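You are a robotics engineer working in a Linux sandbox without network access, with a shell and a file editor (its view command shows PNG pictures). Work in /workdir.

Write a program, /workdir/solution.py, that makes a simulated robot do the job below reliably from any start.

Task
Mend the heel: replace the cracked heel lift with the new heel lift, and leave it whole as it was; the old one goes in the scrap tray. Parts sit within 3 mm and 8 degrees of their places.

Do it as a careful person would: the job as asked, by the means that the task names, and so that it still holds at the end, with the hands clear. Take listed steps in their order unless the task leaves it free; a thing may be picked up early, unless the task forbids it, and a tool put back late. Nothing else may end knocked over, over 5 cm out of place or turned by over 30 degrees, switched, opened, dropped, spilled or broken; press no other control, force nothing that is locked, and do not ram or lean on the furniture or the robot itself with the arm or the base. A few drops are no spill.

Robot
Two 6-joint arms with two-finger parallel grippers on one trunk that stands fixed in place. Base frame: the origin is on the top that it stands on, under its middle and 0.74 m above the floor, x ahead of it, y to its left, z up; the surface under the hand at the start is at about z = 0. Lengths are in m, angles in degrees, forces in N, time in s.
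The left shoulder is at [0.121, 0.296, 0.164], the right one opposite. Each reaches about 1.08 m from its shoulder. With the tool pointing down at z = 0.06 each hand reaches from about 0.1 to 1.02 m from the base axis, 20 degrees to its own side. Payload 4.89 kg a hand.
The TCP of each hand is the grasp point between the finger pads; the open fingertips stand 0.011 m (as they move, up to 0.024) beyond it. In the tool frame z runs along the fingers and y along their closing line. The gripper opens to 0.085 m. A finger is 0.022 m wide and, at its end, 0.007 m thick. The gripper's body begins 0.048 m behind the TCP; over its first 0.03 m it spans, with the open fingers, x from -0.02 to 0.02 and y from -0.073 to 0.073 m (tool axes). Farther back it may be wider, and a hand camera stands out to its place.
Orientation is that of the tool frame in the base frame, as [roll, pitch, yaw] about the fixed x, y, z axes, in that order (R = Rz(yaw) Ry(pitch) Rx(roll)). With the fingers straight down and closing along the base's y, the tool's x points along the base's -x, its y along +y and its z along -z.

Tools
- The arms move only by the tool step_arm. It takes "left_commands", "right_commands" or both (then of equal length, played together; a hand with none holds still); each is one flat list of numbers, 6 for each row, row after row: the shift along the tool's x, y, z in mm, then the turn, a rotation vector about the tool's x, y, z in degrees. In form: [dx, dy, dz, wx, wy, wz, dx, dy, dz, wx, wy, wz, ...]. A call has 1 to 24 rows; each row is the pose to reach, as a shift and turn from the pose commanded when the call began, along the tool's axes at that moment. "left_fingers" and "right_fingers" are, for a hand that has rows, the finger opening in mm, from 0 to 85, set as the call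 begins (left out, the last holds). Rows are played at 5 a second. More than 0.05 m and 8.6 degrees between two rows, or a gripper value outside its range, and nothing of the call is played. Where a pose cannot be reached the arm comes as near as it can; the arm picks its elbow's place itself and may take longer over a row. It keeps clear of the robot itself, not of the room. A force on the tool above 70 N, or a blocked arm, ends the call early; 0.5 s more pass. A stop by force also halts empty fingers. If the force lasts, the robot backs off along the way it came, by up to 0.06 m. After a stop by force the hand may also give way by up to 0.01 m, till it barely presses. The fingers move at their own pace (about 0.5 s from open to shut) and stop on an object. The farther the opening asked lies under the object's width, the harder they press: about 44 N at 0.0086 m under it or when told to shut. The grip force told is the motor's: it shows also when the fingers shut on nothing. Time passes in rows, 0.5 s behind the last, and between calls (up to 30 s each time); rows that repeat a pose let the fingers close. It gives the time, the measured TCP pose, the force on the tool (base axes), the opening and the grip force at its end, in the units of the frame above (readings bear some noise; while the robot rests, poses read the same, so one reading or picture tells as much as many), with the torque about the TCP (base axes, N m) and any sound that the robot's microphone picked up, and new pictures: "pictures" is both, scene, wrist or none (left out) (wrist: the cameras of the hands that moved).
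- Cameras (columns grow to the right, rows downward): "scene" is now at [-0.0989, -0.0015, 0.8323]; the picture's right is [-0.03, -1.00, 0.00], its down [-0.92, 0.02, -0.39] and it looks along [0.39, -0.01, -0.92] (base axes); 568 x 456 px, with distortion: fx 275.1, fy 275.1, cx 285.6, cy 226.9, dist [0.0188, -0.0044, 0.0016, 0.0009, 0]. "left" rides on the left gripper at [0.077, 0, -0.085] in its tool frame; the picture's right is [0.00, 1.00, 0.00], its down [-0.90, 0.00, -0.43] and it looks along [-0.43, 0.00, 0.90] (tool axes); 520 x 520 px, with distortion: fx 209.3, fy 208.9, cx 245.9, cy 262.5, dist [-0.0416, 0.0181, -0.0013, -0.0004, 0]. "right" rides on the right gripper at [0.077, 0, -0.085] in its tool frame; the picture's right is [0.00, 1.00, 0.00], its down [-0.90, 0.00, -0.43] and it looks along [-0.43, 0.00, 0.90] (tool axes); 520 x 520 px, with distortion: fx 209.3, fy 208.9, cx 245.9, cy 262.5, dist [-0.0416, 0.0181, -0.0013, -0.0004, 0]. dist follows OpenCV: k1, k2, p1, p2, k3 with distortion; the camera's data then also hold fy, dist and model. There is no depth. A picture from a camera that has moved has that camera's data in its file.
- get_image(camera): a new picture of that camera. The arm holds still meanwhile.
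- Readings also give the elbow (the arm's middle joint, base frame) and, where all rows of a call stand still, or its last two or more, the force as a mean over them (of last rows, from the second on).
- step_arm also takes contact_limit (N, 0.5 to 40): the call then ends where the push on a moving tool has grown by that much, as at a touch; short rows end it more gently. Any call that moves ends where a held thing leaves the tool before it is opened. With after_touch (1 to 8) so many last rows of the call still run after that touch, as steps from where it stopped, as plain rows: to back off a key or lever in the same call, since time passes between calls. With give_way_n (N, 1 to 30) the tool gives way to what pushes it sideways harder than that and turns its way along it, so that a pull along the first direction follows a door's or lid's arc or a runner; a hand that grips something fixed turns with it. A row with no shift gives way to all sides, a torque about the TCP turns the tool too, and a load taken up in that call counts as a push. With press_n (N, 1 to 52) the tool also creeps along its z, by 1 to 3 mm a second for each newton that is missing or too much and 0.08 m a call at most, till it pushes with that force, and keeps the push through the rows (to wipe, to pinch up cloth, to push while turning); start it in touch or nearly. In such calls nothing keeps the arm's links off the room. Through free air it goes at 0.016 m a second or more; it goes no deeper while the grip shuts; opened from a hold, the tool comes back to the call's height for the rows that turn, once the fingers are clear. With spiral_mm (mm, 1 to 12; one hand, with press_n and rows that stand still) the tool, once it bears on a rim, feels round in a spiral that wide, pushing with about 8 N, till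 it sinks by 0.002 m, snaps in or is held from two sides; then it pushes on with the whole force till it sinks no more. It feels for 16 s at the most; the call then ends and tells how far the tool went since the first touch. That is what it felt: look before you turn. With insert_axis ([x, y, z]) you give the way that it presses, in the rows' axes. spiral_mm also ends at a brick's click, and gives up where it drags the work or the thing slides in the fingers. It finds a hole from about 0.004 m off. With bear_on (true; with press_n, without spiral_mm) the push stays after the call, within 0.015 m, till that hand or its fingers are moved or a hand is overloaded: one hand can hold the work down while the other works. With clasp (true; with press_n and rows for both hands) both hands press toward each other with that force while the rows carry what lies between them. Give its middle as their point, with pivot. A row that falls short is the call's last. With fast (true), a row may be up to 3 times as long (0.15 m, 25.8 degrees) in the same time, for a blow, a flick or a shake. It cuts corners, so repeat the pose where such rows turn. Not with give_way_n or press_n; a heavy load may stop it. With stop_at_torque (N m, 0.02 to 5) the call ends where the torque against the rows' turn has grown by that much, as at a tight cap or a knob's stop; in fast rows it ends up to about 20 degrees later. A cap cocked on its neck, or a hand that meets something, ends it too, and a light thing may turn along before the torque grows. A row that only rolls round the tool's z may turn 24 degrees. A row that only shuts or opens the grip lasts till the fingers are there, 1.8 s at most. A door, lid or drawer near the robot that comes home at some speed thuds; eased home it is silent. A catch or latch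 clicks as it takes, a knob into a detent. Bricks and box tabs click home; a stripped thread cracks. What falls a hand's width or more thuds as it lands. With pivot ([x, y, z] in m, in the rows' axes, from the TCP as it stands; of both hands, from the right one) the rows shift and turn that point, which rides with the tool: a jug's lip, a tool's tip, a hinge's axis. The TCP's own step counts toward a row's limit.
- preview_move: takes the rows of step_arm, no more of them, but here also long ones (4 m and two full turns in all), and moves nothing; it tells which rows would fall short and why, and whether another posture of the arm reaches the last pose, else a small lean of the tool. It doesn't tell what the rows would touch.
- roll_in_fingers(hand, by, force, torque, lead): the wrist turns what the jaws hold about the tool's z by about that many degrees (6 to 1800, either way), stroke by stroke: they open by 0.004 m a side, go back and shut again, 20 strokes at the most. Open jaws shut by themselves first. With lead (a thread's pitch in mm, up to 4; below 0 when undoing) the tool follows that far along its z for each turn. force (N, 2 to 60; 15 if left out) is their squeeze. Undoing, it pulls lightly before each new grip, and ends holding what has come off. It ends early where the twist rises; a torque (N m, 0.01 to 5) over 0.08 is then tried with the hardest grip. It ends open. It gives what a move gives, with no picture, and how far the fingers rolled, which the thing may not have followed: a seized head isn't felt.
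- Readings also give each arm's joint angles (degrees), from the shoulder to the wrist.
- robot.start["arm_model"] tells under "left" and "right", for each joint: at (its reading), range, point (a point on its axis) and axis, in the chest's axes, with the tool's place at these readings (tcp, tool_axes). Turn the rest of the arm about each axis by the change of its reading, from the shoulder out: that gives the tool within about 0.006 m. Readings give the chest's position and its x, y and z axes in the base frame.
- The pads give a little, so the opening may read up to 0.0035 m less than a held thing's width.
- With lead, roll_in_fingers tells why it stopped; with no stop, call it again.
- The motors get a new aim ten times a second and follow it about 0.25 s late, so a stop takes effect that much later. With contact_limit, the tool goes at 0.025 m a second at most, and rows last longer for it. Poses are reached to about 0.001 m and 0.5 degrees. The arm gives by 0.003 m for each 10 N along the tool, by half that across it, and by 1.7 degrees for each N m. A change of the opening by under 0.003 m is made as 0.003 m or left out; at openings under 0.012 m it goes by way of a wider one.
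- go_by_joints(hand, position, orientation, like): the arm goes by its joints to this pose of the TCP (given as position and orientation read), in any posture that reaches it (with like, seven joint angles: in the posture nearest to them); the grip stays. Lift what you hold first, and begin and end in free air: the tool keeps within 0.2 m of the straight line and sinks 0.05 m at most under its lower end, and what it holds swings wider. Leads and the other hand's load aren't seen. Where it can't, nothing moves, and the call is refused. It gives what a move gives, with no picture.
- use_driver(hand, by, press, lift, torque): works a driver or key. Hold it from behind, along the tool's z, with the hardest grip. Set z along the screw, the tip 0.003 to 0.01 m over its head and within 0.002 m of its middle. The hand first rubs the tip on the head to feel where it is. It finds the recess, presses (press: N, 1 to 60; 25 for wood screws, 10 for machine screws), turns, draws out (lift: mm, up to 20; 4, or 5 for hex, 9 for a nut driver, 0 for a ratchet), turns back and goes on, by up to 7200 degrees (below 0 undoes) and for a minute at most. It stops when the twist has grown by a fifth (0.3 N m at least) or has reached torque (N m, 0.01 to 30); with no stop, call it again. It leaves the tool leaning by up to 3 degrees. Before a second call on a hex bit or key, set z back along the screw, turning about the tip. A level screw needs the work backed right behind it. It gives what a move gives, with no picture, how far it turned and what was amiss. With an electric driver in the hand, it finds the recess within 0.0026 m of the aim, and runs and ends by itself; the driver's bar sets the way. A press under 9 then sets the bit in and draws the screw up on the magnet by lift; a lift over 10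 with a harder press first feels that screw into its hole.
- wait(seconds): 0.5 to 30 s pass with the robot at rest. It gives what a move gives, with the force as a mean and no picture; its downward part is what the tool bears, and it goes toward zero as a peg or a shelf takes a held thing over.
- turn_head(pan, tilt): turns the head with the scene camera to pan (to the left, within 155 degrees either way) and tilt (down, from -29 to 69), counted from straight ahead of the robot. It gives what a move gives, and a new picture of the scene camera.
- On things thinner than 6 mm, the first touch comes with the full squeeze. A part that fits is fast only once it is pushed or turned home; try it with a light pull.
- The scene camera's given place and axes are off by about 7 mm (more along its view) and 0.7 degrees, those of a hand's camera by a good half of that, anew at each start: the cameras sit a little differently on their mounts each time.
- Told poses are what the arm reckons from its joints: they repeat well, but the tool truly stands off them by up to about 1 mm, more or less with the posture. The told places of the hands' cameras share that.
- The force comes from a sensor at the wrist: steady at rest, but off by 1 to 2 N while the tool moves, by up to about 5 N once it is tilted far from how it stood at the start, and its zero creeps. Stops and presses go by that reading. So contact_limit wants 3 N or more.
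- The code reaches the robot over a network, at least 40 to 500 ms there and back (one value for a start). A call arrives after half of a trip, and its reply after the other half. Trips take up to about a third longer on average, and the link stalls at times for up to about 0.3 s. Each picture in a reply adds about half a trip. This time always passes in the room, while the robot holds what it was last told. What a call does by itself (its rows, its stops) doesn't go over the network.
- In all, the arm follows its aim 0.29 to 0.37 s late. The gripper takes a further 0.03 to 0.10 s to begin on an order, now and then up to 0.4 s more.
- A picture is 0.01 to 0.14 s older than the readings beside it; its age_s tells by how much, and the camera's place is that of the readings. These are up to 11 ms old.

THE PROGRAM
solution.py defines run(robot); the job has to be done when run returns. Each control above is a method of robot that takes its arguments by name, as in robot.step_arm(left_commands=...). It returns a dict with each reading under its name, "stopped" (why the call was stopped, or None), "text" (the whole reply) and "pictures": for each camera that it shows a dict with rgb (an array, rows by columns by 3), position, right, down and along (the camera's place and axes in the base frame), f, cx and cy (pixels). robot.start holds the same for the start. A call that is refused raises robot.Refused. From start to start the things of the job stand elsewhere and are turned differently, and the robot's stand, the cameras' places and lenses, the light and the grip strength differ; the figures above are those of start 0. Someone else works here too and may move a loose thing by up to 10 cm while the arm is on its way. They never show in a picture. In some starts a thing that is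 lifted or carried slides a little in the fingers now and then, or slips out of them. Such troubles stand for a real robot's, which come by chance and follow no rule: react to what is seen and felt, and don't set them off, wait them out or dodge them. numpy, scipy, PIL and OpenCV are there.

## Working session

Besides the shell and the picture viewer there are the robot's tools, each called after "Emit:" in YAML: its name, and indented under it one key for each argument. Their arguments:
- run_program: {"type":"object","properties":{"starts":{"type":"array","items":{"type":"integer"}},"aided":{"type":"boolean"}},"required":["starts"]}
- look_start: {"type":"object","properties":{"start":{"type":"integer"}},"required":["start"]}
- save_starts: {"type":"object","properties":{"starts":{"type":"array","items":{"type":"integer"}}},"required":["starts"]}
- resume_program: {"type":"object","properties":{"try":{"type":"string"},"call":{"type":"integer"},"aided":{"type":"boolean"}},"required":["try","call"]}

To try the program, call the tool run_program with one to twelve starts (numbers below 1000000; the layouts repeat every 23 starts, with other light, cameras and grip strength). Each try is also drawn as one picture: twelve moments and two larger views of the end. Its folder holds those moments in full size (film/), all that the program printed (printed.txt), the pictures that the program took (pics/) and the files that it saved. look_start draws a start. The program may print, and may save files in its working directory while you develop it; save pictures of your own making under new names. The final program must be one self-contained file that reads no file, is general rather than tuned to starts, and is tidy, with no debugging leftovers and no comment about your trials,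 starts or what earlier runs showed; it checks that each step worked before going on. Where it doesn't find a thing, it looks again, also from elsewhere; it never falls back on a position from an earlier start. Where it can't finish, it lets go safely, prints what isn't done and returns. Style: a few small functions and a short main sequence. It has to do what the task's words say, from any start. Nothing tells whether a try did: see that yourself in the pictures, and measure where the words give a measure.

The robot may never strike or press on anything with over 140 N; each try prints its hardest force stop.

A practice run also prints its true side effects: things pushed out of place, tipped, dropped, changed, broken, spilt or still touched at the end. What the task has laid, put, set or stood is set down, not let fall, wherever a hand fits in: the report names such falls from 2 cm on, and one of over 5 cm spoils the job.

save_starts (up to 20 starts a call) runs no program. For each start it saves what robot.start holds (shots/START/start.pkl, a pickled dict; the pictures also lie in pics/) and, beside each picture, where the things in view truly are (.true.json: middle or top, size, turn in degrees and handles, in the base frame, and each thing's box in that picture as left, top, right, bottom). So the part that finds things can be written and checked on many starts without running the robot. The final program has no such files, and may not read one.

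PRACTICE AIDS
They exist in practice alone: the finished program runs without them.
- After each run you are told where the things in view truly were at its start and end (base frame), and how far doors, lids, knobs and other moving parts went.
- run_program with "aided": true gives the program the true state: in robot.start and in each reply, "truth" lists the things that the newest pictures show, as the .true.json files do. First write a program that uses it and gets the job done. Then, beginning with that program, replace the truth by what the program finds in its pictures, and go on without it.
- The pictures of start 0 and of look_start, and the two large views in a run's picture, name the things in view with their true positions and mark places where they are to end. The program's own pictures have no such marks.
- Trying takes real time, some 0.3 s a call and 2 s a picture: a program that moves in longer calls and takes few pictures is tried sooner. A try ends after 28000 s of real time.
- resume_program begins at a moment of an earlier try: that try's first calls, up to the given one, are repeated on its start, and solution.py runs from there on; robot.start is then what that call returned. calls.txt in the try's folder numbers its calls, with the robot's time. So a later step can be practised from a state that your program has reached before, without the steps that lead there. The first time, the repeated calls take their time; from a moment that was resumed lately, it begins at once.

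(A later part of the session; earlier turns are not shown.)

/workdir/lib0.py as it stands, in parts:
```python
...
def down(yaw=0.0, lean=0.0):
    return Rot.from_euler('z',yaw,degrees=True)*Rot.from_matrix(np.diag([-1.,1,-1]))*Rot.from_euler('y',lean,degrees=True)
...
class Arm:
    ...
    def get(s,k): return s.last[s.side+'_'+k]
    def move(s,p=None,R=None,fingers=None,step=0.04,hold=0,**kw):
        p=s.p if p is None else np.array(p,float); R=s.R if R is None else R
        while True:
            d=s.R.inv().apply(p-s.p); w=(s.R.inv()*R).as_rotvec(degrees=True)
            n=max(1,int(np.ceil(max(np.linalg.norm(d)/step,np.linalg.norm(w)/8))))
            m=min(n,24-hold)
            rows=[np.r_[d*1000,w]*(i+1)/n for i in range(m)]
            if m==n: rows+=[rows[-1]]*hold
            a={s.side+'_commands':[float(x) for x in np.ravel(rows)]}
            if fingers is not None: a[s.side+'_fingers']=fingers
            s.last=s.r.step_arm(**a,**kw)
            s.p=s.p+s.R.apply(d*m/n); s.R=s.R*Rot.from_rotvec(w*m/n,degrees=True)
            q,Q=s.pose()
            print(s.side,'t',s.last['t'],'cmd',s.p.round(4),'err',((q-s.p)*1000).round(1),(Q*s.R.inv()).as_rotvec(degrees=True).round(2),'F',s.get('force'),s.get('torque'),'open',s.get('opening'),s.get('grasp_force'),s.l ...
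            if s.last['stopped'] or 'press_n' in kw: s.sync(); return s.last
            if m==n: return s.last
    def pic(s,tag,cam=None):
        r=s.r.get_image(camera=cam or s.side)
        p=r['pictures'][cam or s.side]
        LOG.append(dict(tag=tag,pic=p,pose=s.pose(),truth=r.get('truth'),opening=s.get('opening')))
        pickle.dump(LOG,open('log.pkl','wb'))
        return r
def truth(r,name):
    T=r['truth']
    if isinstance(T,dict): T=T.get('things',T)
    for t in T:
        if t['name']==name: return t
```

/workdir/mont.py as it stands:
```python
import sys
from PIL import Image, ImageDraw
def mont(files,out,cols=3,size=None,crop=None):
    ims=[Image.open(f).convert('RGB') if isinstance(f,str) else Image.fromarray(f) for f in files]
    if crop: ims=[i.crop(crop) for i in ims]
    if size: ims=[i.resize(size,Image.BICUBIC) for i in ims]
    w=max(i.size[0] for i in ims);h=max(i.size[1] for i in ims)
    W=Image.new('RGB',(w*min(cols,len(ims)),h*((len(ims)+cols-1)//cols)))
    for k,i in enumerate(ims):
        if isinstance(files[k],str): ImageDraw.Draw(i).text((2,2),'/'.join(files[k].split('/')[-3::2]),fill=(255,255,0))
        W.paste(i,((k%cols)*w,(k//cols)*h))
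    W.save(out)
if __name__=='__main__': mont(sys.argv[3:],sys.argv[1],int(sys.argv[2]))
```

View /workdir/m0.png

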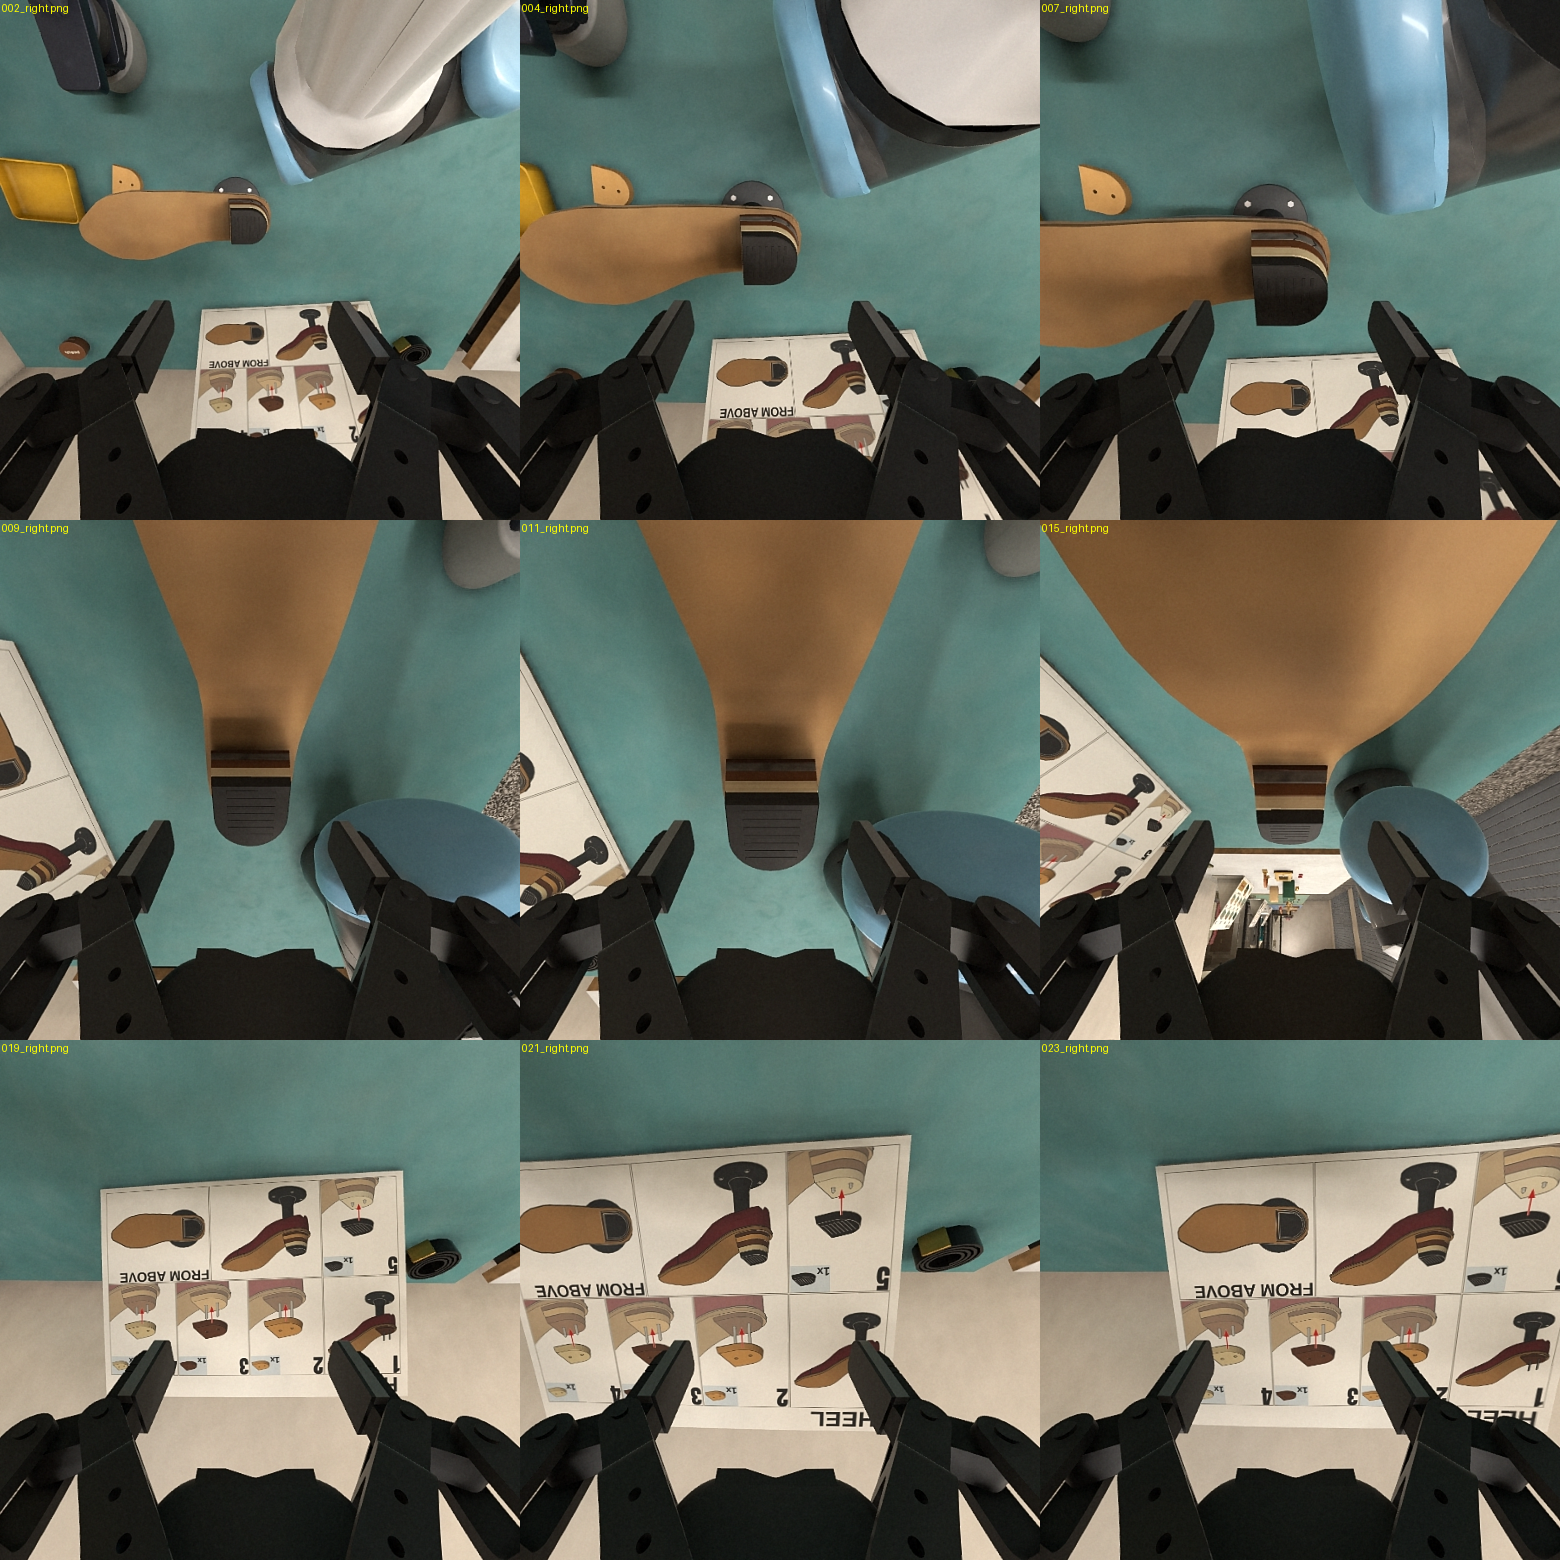

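```bash
cd /workdir; ls; python3 -c "
from PIL import Image
a=Image.open('runs/003_start4/pics/021_right.png').crop((0,90,400,400)).rotate(180).resize((1200,930),Image.LANCZOS)
b=Image.open('runs/003_start4/pics/011_right.png').crop((180,210,330,370)).resize((600,640),Image.LANCZOS)
c=Image.open('runs/003_start4/pics/015_right.png').crop((190,230,310,340)).resize((600,550),Image.LANCZOS)
W=Image.new('RGB',(1800,1190));W.paste(a,(0,0));W.paste(b,(1200,0));W.paste(c,(1200,640));W.save('m0.png')"
```

```text
lib0.py
m0.png
mont.py
pics
runs
shots
show.py
solution.py
start0
```

View /workdir/m0.png

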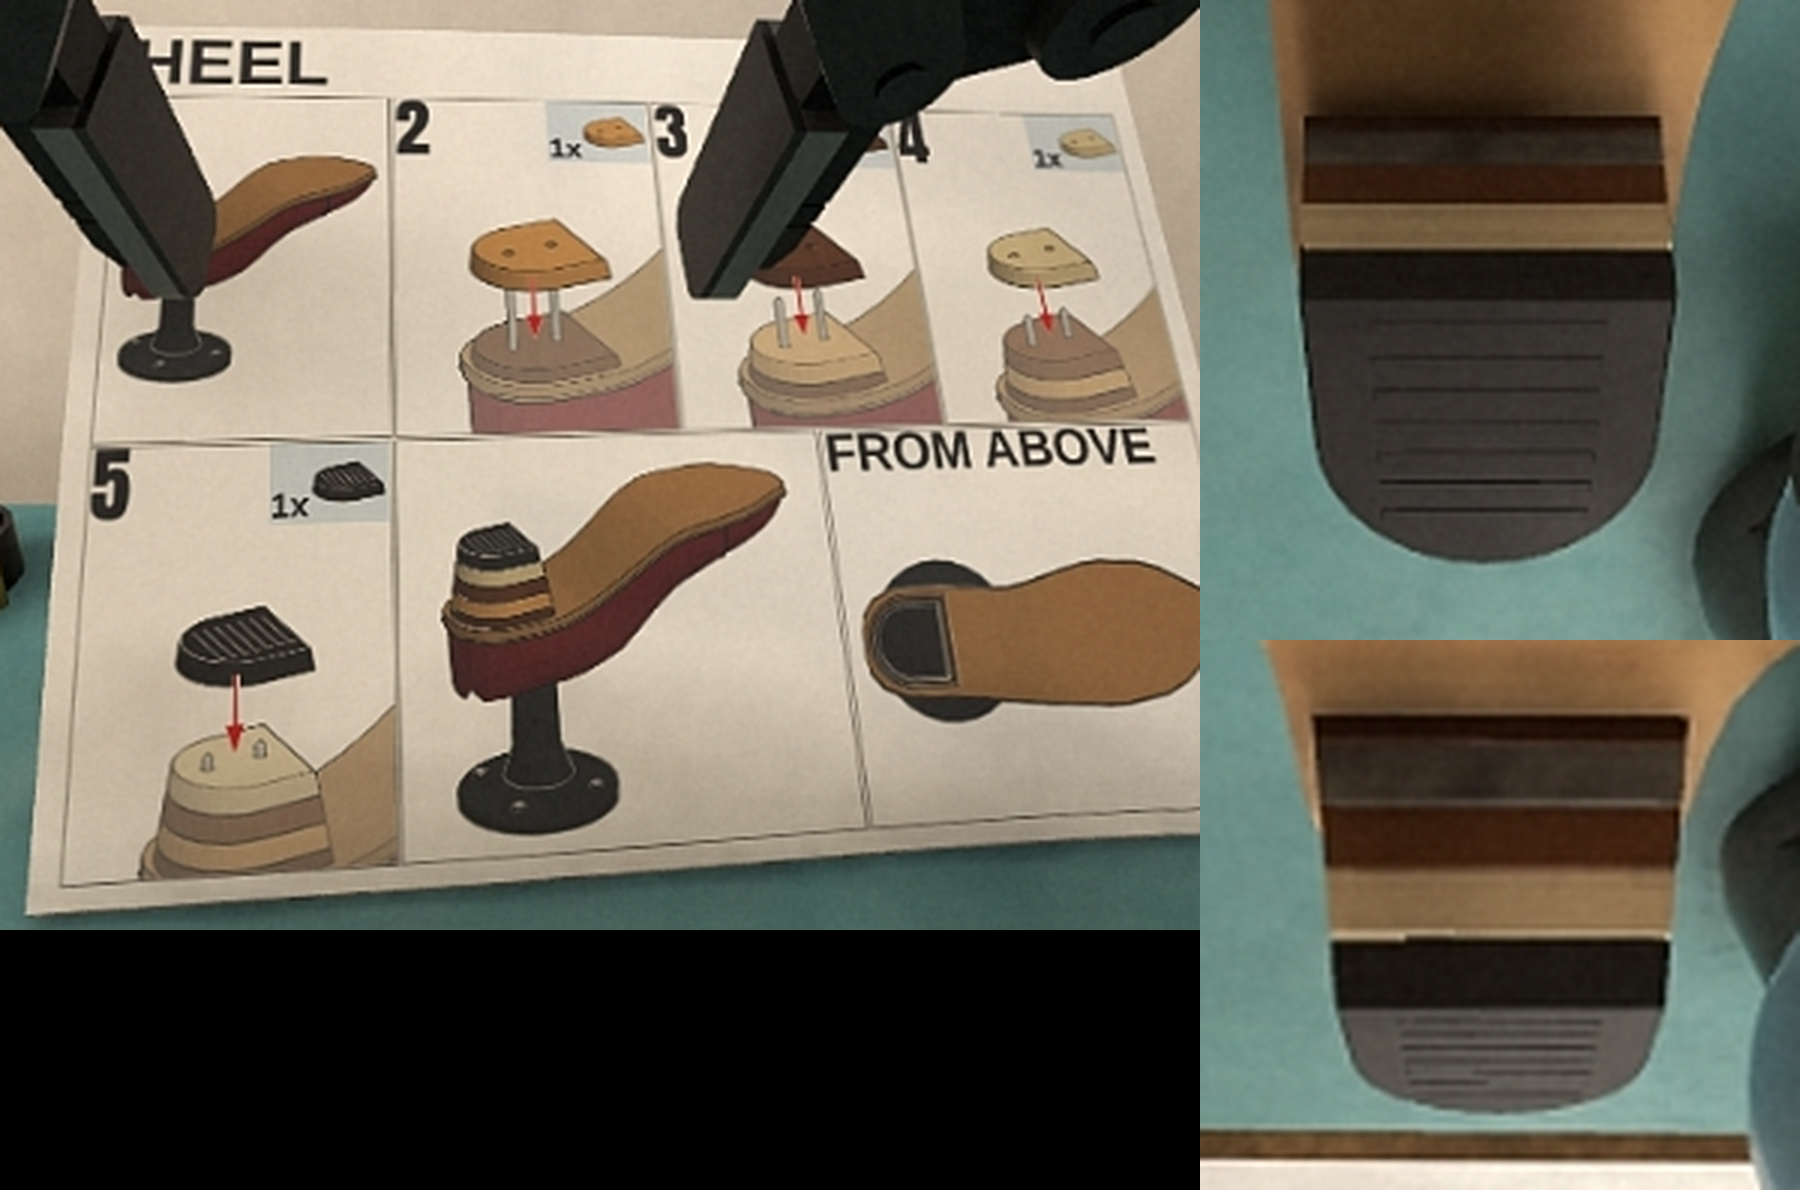

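```bash
cd /workdir; cat > geo.py <<'E'
import numpy as np, cv2, pickle, json
def project(pic,P):
    d=np.asarray(P,float)-pic['position']
    z=d@pic['along']; z=np.where(z>1e-3,z,np.nan)
    x=d@pic['right']/z; y=d@pic['down']/z
    k1,k2,p1,p2,k3=pic['dist']; r=x*x+y*y; g=1+r*(k1+r*(k2+r*k3))
    u=x*g+2*p1*x*y+p2*(r+2*x*x); v=y*g+p1*(r+2*y*y)+2*p2*x*y
    out=np.stack([u*pic['f']+pic['cx'],v*pic['fy']+pic['cy']],-1)
    out[~(r<3.5)]=-1e4
    return out
def ortho(pic,z,x0,x1,y0,y1,res):
    X,Y=np.meshgrid(np.arange(x1,x0,-res),np.arange(y1,y0,-res),indexing='ij')
    uv=project(pic,np.stack([X,Y,np.full_like(X,z)],-1)).astype(np.float32)
    return cv2.remap(pic['rgb'],uv[...,0],uv[...,1],cv2.INTER_CUBIC)
def start(s): return pickle.load(open(f'/workdir/shots/{s}/start.pkl','rb'))
def things(s):
    d={}
    for c in ['scene','left','right']:
        for t in json.load(open(f'/workdir/shots/{s}/pics/000_{c}.true.json'))['things']:
            t['p']=np.array(t.get('centre',t.get('top'))); d.setdefault(t['name'],t)
    return d
E
python3 - <<'E'
from geo import *
from mont import mont
ims=[]
for s,z in [(4,0),(3,0),(4,-0.74),(3,-0.74)]:
    im=ortho(start(s)['pictures']['scene'],z,-0.8,1.0,-1.2,1.1,0.003)
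    for x in np.arange(-0.8,1,0.2):
        r=int((1-x)/.003); cv2.line(im,(0,r),(900,r),(255,255,255),1); cv2.putText(im,f'{x:.1f}',(0,r),0,.4,(255,255,0))
    for y in np.arange(-1.2,1.1,0.2):
        r=int((1.1-y)/.003); cv2.line(im,(r,0),(r,900),(255,255,255),1); cv2.putText(im,f'{y:.1f}',(r,10),0,.4,(255,255,0))
    ims.append(im)
mont(ims,'m0.png',2)
E
```

```text
(no output)
```

View /workdir/m0.png

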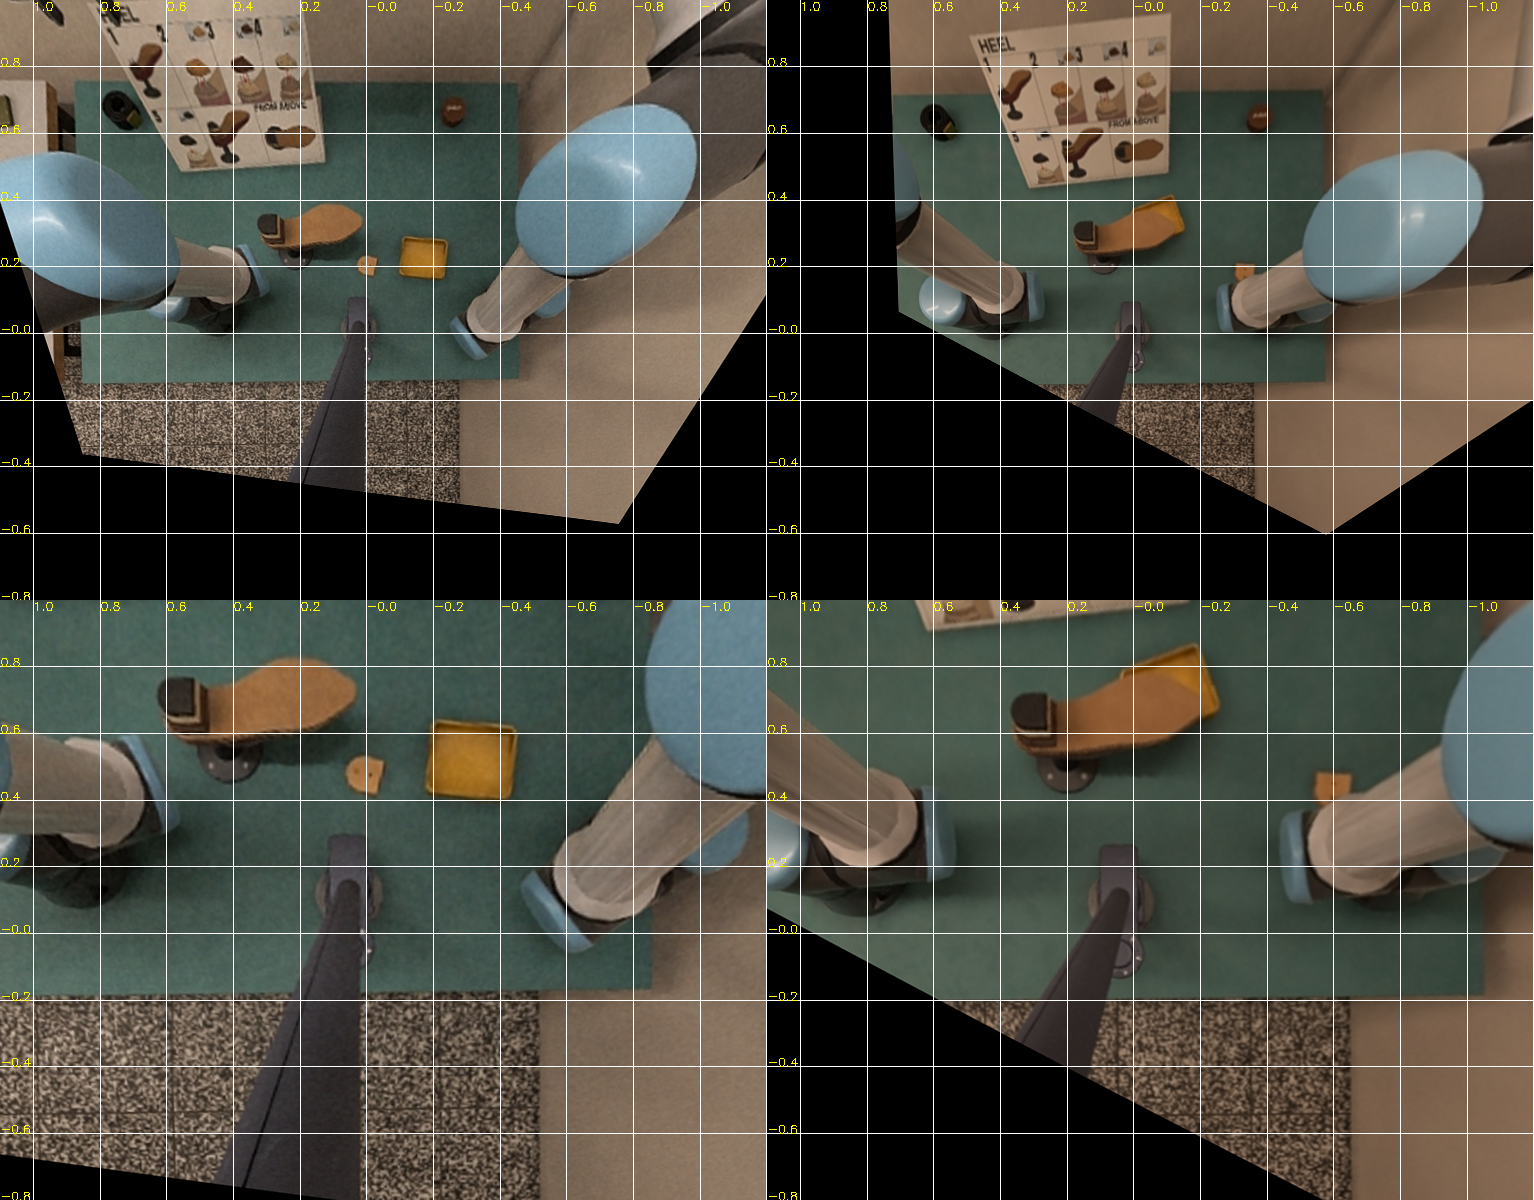

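```bash
cd /workdir; sed -i "s/if not l.startswith(('left_','right_','t:','chest','head'))/if not l.startswith(('left_','right_','t:','chest','head','left joints','right joints','stopped in','stops so'))/" lib0.py; cat lib0.py > solution.py; cat >> solution.py <<'E'
def run(robot):
    A=Arm(robot,'left')
    h=np.array(truth(robot.start,'rubber heel tip')['centre'])
    A.move([0.33,0.55,0.3],down(90))
    A.move([0.33,0.55,0.04])
    for o in (85,70,60,50,40,15):
        A.move([0.33,0.55,0.03],fingers=o,hold=3)
        A.move([0.33,0.55,0.008],step=0.001,contact_limit=3)
        r=robot.wait(seconds=0.5); print('TOUCH',o,r['left_position'],r['left_force'],r['left_opening'])
    A.move([0.33,0.55,0.24],fingers=70)
    names=['rubber heel tip','narrow heel lift','medium heel lift','cracked heel lift']
    for i,n in enumerate(names):
        zb=0.165-0.01*i
        A.move([0.33,0.35,0.24],fingers=70)
        A.move([h[0],h[1],0.24]); A.pic('above%d'%i)
        A.move([h[0],h[1],zb+0.023],step=0.015,hold=1); A.pic('at%d'%i)
        A.move(fingers=30,hold=4); r=A.pic('grip%d'%i); print(truth(r,n))
        for k in range(3):
            A.move(A.p+[0,0,0.002],hold=2)
        A.move([h[0],h[1],0.205],step=0.004); r=A.pic('up%d'%i); print(truth(r,n))
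        A.move([h[0],h[1],0.24]); A.pic('high%d'%i)
        A.move([0.33,0.35,0.24])
        q=np.array([0.33,0.45+0.09*i,0.0])
        A.move(q+[0,0,0.24])
        A.move(q+[0,0,0.03]); A.pic('low%d'%i)
        A.move(q+[0,0,0.018],step=0.001,contact_limit=3)
        A.move(fingers=70,hold=3); r=A.pic('rel%d'%i); print(truth(r,n))
        A.move(q+[0,0,0.06]); A.pic('park%d'%i)
        A.move(q+[0,0,0.06],down(0)); A.pic('parkb%d'%i)
        A.move(q+[0,0,0.24],down(90))
    A.move([0.33,0.35,0.24],fingers=85)
    A.move([h[0],h[1],0.24]); A.pic('pins')
    A.move([h[0],h[1],0.19]); A.pic('pins')
    A.move([h[0],h[1],0.16]); A.pic('pins')
    A.move([h[0],h[1],0.19])
    A.move([h[0],h[1],0.19],down(135)); A.pic('pins')
    A.move([h[0],h[1],0.19],down(45)); A.pic('pins')
    A.move([h[0],h[1],0.19],down(0)); A.pic('pins')
    A.move([h[0],h[1],0.19],down(-90)); A.pic('pins')
    A.move([h[0],h[1],0.16],down(-90)); A.pic('pins')
    print(A.last['text'])
E
```

```text
(no output)
```

Emit:
run_program:
  starts: [4]
  aided: true

```text
start 4: the program ran to its end; ended at 204 s after 143 calls; force stops 0; side effects: none; picture: runs/004_start4/film.png
truly, at the start (base frame, m): new heel lift middle [0.191, -0.023, 0.005], turned -105.0 degrees; medium heel lift middle [0.23, 0.21, 0.15], turned -90.0 degrees; narrow heel lift middle [0.23, 0.21, 0.16], turned -90.0 degrees; rubber heel tip middle [0.23, 0.21, 0.17], turned -90.0 degrees; cracked heel lift middle [0.23, 0.21, 0.14], turned -90.0 degrees; heel scrap top [0.206, -0.188, 0.004], turned -95.0 degrees; leaflet middle [0.574, 0.31, 0.133], turned -86.0 degrees
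truly, at the end (base frame, m): new heel lift middle [0.191, -0.023, 0.005], turned -105.0 degrees; medium heel lift middle [0.33, 0.63, 0.005], turned -90.0 degrees; narrow heel lift middle [0.33, 0.54, 0.005], turned -90.0 degrees; rubber heel tip middle [0.33, 0.449, 0.005], turned -90.0 degrees; heel scrap top [0.206, -0.188, 0.004], turned -95.0 degrees; leaflet middle [0.574, 0.31, 0.133], turned -86.0 degrees; scrap tray middle [0.206, -0.188, 0.013], turned -95.0 degrees
0.33 0.72 0.06] err [-0.1 -0.5  0.3] [ 0.1 -0.1  0. ] F [0.3, 0.1, -0.2] [0.0, 0.06, 0.03] open 0.0704 0.1 None []
left t 179.2 cmd [0.33 0.72 0.06] err [ 0.  -0.4 -0.2] [-0.1  0.2  0.2] F [0.8, -0.3, 0.4] [0.08, 0.13, 0.02] open 0.0704 0.2 None []
left t 182.7 cmd [0.33 0.72 0.24] err [ 0.  -0.5  0.2] [-0.1 -0.   0. ] F [0.9, 0.0, -0.5] [0.03, 0.14, 0.0] open 0.0704 0.0 None []
left t 185.4 cmd [0.33 0.35 0.24] err [ 0.3 -0.3 -0.6] [0.2 0.  0.1] F [0.7, 0.5, -0.4] [-0.04, 0.11, 0.0] open 0.0852 0.0 None []
left t 187.2 cmd [0.23 0.21 0.24] err [ 0.8 -1.1 -0.6] [ 0.1 -0.1 -0. ] F [1.3, 0.1, 0.2] [0.0, 0.18, 0.02] open 0.0852 0.1 None []
left t 188.7 cmd [0.23 0.21 0.19] err [ 1.5 -0.7 -0.4] [-0.  0.  0.] F [1.0, -0.1, 0.4] [0.06, 0.14, 0.0] open 0.0852 0.0 None []
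left t 189.9 cmd [0.23 0.21 0.16] err [ 1.1 -0.7 -0.5] [-0.  0.  0.] F [0.7, 0.6, 0.2] [-0.07, 0.11, 0.02] open 0.0852 0.1 None []
left t 191.1 cmd [0.23 0.21 0.19] err [ 0.9 -0.6  0. ] [-0.1 -0.1  0. ] F [0.4, -0.2, -0.6] [0.03, 0.07, -0.01] open 0.0852 0.1 None []
left t 193.1 cmd [0.23 0.21 0.19] err [ 1.  -0.5 -0.3] [-0.14 -0.    0.1 ] F [0.4, 0.1, -0.1] [0.03, 0.05, 0.02] open 0.0852 0.0 None []
left t 196.6 cmd [0.23 0.21 0.19] err [ 0.9 -0.7 -0.5] [-0.07 -0.07  0.1 ] F [0.5, -0.5, 0.1] [0.07, 0.08, 0.01] open 0.0852 0.0 None []
left t 198.8 cmd [0.23 0.21 0.19] err [ 0.9 -0.7 -0.3] [-0.1 -0.   0.1] F [0.4, -0.1, -0.2] [0.04, 0.05, 0.01] open 0.0852 0.1 None []
left t 202.3 cmd [0.23 0.21 0.19] err [ 0.9 -0.9 -0.6] [-0.   0.2  0.1] F [0.7, -0.3, 0.4] [0.07, 0.11, 0.02] open 0.0852 0.0 None []
left t 203.5 cmd [0.23 0.21 0.16] err [ 1.1 -0.5 -0.3] [-0.   0.2  0.3] F [1.0, -0.2, 0.1] [0.05, 0.14, 0.04] open 0.0852 0.1 None []
t: 203.5
left_position: [0.2311, 0.2095, 0.1597]
left_orientation: [-179.8, 0.0, 90.3]
left_force: [1.0, -0.2, 0.1]
left_torque: [0.05, 0.14, 0.04]
left_opening: 0.0852
left_grasp_force: 0.1
left_joint angles: [21.3, -34.1, 0.0, 141.0, 106.6, 89.9, -68.4]
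left_elbow: [-0.1651, 0.4999, 0.5159]
right_position: [0.4745, 0.0055, 0.4224]
right_orientation: [-180.0, 0.0, 180.0]
right_force: [0.1, 0.0, 0.1]
right_torque: [0.01, 0.01, -0.01]
right_opening: 0.0852
right_grasp_force: 0.1
right_joint angles: [32.7, 13.2, 0.0, 64.1, 77.2, 90.0, 32.7]
right_elbow: [0.138, -0.3621, 0.578]
left joints allow a turn about the tool's z of: [100.0, -240.0]
chest position: [-0.0001, 0.0001, 0.1639]
chest axes: [[1.0, 0.0, 0.0], [0.0, 1.0, 0.0], [0.0, 0.0, 1.0]]
head pan, tilt: [-7.5, 68.3]
```

```bash
cd /workdir; grep -n -E "TOUCH|name|touch" runs/004_start4/printed.txt | cut -c1-330; sed -n 22,34p runs/004_start4/printed.txt | cut -c1-170; python3 - <<'E'
import pickle
from mont import mont
L=pickle.load(open('runs/004_start4/log.pkl','rb'))
print([(i,l['tag']) for i,l in enumerate(L)])
sel=[l for l in L if l['tag'][:-1] in('grip','up','high','rel','park','parkb')]+[l for l in L if l['tag']=='pins'][1:7]
mont([l['pic']['rgb'] for l in sel],'m0.png',6,crop=(156,200,336,380),size=(300,300))
E
```

```text
5:TOUCH 85 [0.3307, 0.55, 0.0109] [0.9, -0.6, -0.2] 0.0852
8:TOUCH 70 [0.3292, 0.5499, 0.0162] [0.1, -0.2, 0.7] 0.0704
11:TOUCH 60 [0.3301, 0.5495, 0.019] [-0.1, -0.5, 0.3] 0.0604
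14:TOUCH 50 [0.3302, 0.5504, 0.021] [0.7, -0.7, 1.2] 0.0503
17:TOUCH 40 [0.3303, 0.5496, 0.0224] [0.0, -0.7, 0.8] 0.0405
20:TOUCH 15 [0.3293, 0.5505, 0.0245] [0.5, -0.5, -0.1] 0.0148
26:{'name': 'rubber heel tip', 'centre': [0.23, 0.21, 0.17], 'size': [0.046, 0.046, 0.01], 'yaw': -90.0, 'tilt': 0, 'foot_top_z': [0.165, 0.175]}
31:{'name': 'rubber heel tip', 'centre': [0.23, 0.21, 0.187], 'size': [0.046, 0.046, 0.01], 'yaw': -90.0, 'tilt': 0, 'foot_top_z': [0.182, 0.192]}
38:{'name': 'rubber heel tip', 'centre': [0.33, 0.449, 0.005], 'size': [0.046, 0.046, 0.01], 'yaw': -90.0, 'tilt': 0, 'foot_top_z': [0.0, 0.01]}
46:{'name': 'narrow heel lift', 'centre': [0.23, 0.21, 0.16], 'size': [0.049, 0.049, 0.01], 'yaw': -90.0, 'tilt': 0, 'foot_top_z': [0.155, 0.165]}
51:{'name': 'narrow heel lift', 'centre': [0.229, 0.21, 0.187], 'size': [0.049, 0.049, 0.01], 'yaw': -90.0, 'tilt': 0, 'foot_top_z': [0.182, 0.192]}
58:{'name': 'narrow heel lift', 'centre': [0.33, 0.54, 0.005], 'size': [0.049, 0.049, 0.01], 'yaw': -90.0, 'tilt': 0, 'foot_top_z': [0.0, 0.01]}
66:{'name': 'medium heel lift', 'centre': [0.23, 0.21, 0.15], 'size': [0.052, 0.052, 0.01], 'yaw': -90.0, 'tilt': 0, 'foot_top_z': [0.145, 0.155]}
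71:{'name': 'medium heel lift', 'centre': [0.229, 0.21, 0.187], 'size': [0.052, 0.052, 0.01], 'yaw': -90.0, 'tilt': 0, 'foot_top_z': [0.182, 0.192]}
78:{'name': 'medium heel lift', 'centre': [0.33, 0.63, 0.005], 'size': [0.052, 0.052, 0.01], 'yaw': -90.0, 'tilt': 0, 'foot_top_z': [0.0, 0.01]}
86:{'name': 'cracked heel lift', 'centre': [0.23, 0.21, 0.14], 'size': [0.055, 0.055, 0.01], 'yaw': -90.0, 'tilt': 0, 'foot_top_z': [0.135, 0.145]}
91:{'name': 'cracked heel lift', 'centre': [0.231, 0.21, 0.187], 'size': [0.055, 0.055, 0.01], 'yaw': -90.0, 'tilt': 0, 'foot_top_z': [0.182, 0.192]}
98:{'name': 'cracked heel lift', 'centre': [0.33, 0.719, 0.005], 'size': [0.055, 0.055, 0.01], 'yaw': -90.0, 'tilt': 0, 'foot_top_z': [0.0, 0.01]}
left t 45.7 cmd [0.33 0.35 0.24] err [ 0.  -0.7  0. ] [0.1 0.1 0. ] F [0.9, 0.0, 0.8] [0.01, 0.13, 0.0] open 0.07 0.1 None []
left t 47.7 cmd [0.23 0.21 0.24] err [ 0.4 -0.1  0.1] [0. 0. 0.] F [0.4, -0.5, -0.2] [0.09, 0.06, 0.01] open 0.07 0.1 None []
left t 49.7 cmd [0.23  0.21  0.188] err [ 0.6  0.1 -0.1] [-0.1 -0.  -0. ] F [0.0, 0.0, 0.9] [-0.01, 0.0, 0.03] open 0.07 0.1 None []
left t 52.1 cmd [0.23  0.21  0.188] err [0.4 0.1 0.2] [-0.1 -0.  -0. ] F [-1.0, -0.6, 1.7] [0.06, 0.03, 0.02] open 0.0456 46.0 None []
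{'name': 'rubber heel tip', 'centre': [0.23, 0.21, 0.17], 'size': [0.046, 0.046, 0.01], 'yaw': -90.0, 'tilt': 0, 'foot_top_z': [0.165, 0.175]}
left t 53.8 cmd [0.23 0.21 0.19] err [ 0.3  0.1 -1.8] [-0.1 -0.  -0. ] F [0.6, -0.7, -5.8] [0.06, 0.01, 0.02] open 0.0456 45.8 None []
left t 55.1 cmd [0.23  0.21  0.192] err [ 0.3  0.1 -3.8] [-0.1 -0.  -0. ] F [1.0, -0.8, -12.2] [0.03, -0.01, 0.02] open 0.0456 45.4 None []
left t 56.5 cmd [0.23  0.21  0.194] err [ 0.3  0.1 -5.8] [-0.1 -0.  -0. ] F [1.6, -1.1, -18.9] [0.02, -0.02, 0.03] open 0.0456 46.3 None []
left t 57.9 cmd [0.23  0.21  0.205] err [ 0.4 -0.3  0.1] [-0.1 -0.  -0. ] F [-0.4, -0.3, -0.9] [0.05, -0.07, 0.0] open 0.0456 46.2 None ['heard: pop']
{'name': 'rubber heel tip', 'centre': [0.23, 0.21, 0.187], 'size': [0.046, 0.046, 0.01], 'yaw': -90.0, 'tilt': 0, 'foot_top_z': [0.182, 0.192]}
left t 59.1 cmd [0.23 0.21 0.24] err [ 0.1 -0.1  0.8] [-0.1 -0.  -0. ] F [0.5, 0.2, -0.2] [-0.03, 0.08, 0.02] open 0.0456 45.7 None []
left t 61.2 cmd [0.33 0.35 0.24] err [0.1 0.6 0.2] [-0.1  0.1 -0. ] F [0.0, -0.4, -0.4] [0.07, 0.01, -0.01] open 0.0456 46.1 None []
left t 62.5 cmd [0.33 0.45 0.24] err [ 0.  -0.3  0. ] [-0.1 -0.  -0. ] F [1.0, -0.3, -0.2] [0.05, 0.15, 0.01] open 0.0456 46.0 None []
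[(0, 'above0'), (1, 'at0'), (2, 'grip0'), (3, 'up0'), (4, 'high0'), (5, 'low0'), (6, 'rel0'), (7, 'park0'), (8, 'parkb0'), (9, 'above1'), (10, 'at1'), (11, 'grip1'), (12, 'up1'), (13, 'high1'), (14, 'low1'), (15, 'rel1'), (16, 'park1'), (17, 'parkb1'), (18, 'above2'), (19, 'at2'), (20, 'grip2'), (21, 'up2'), (22, 'high2'), (23, 'low2'), (24, 'rel2'), (25, 'park2'), (26, 'parkb2'), (27, 'above3'), (28, 'at3'), (29, 'grip3'), (30, 'up3'), (31, 'high3'), (32, 'low3'), (33, 'rel3'), (34, 'park3'), (35, 'parkb3'), (36, 'pins'), (37, 'pins'), (38, 'pins'), (39, 'pins'), (40, 'pins'), (41, 'pins'), (42, 'pins'), (43, 'pins')]
```

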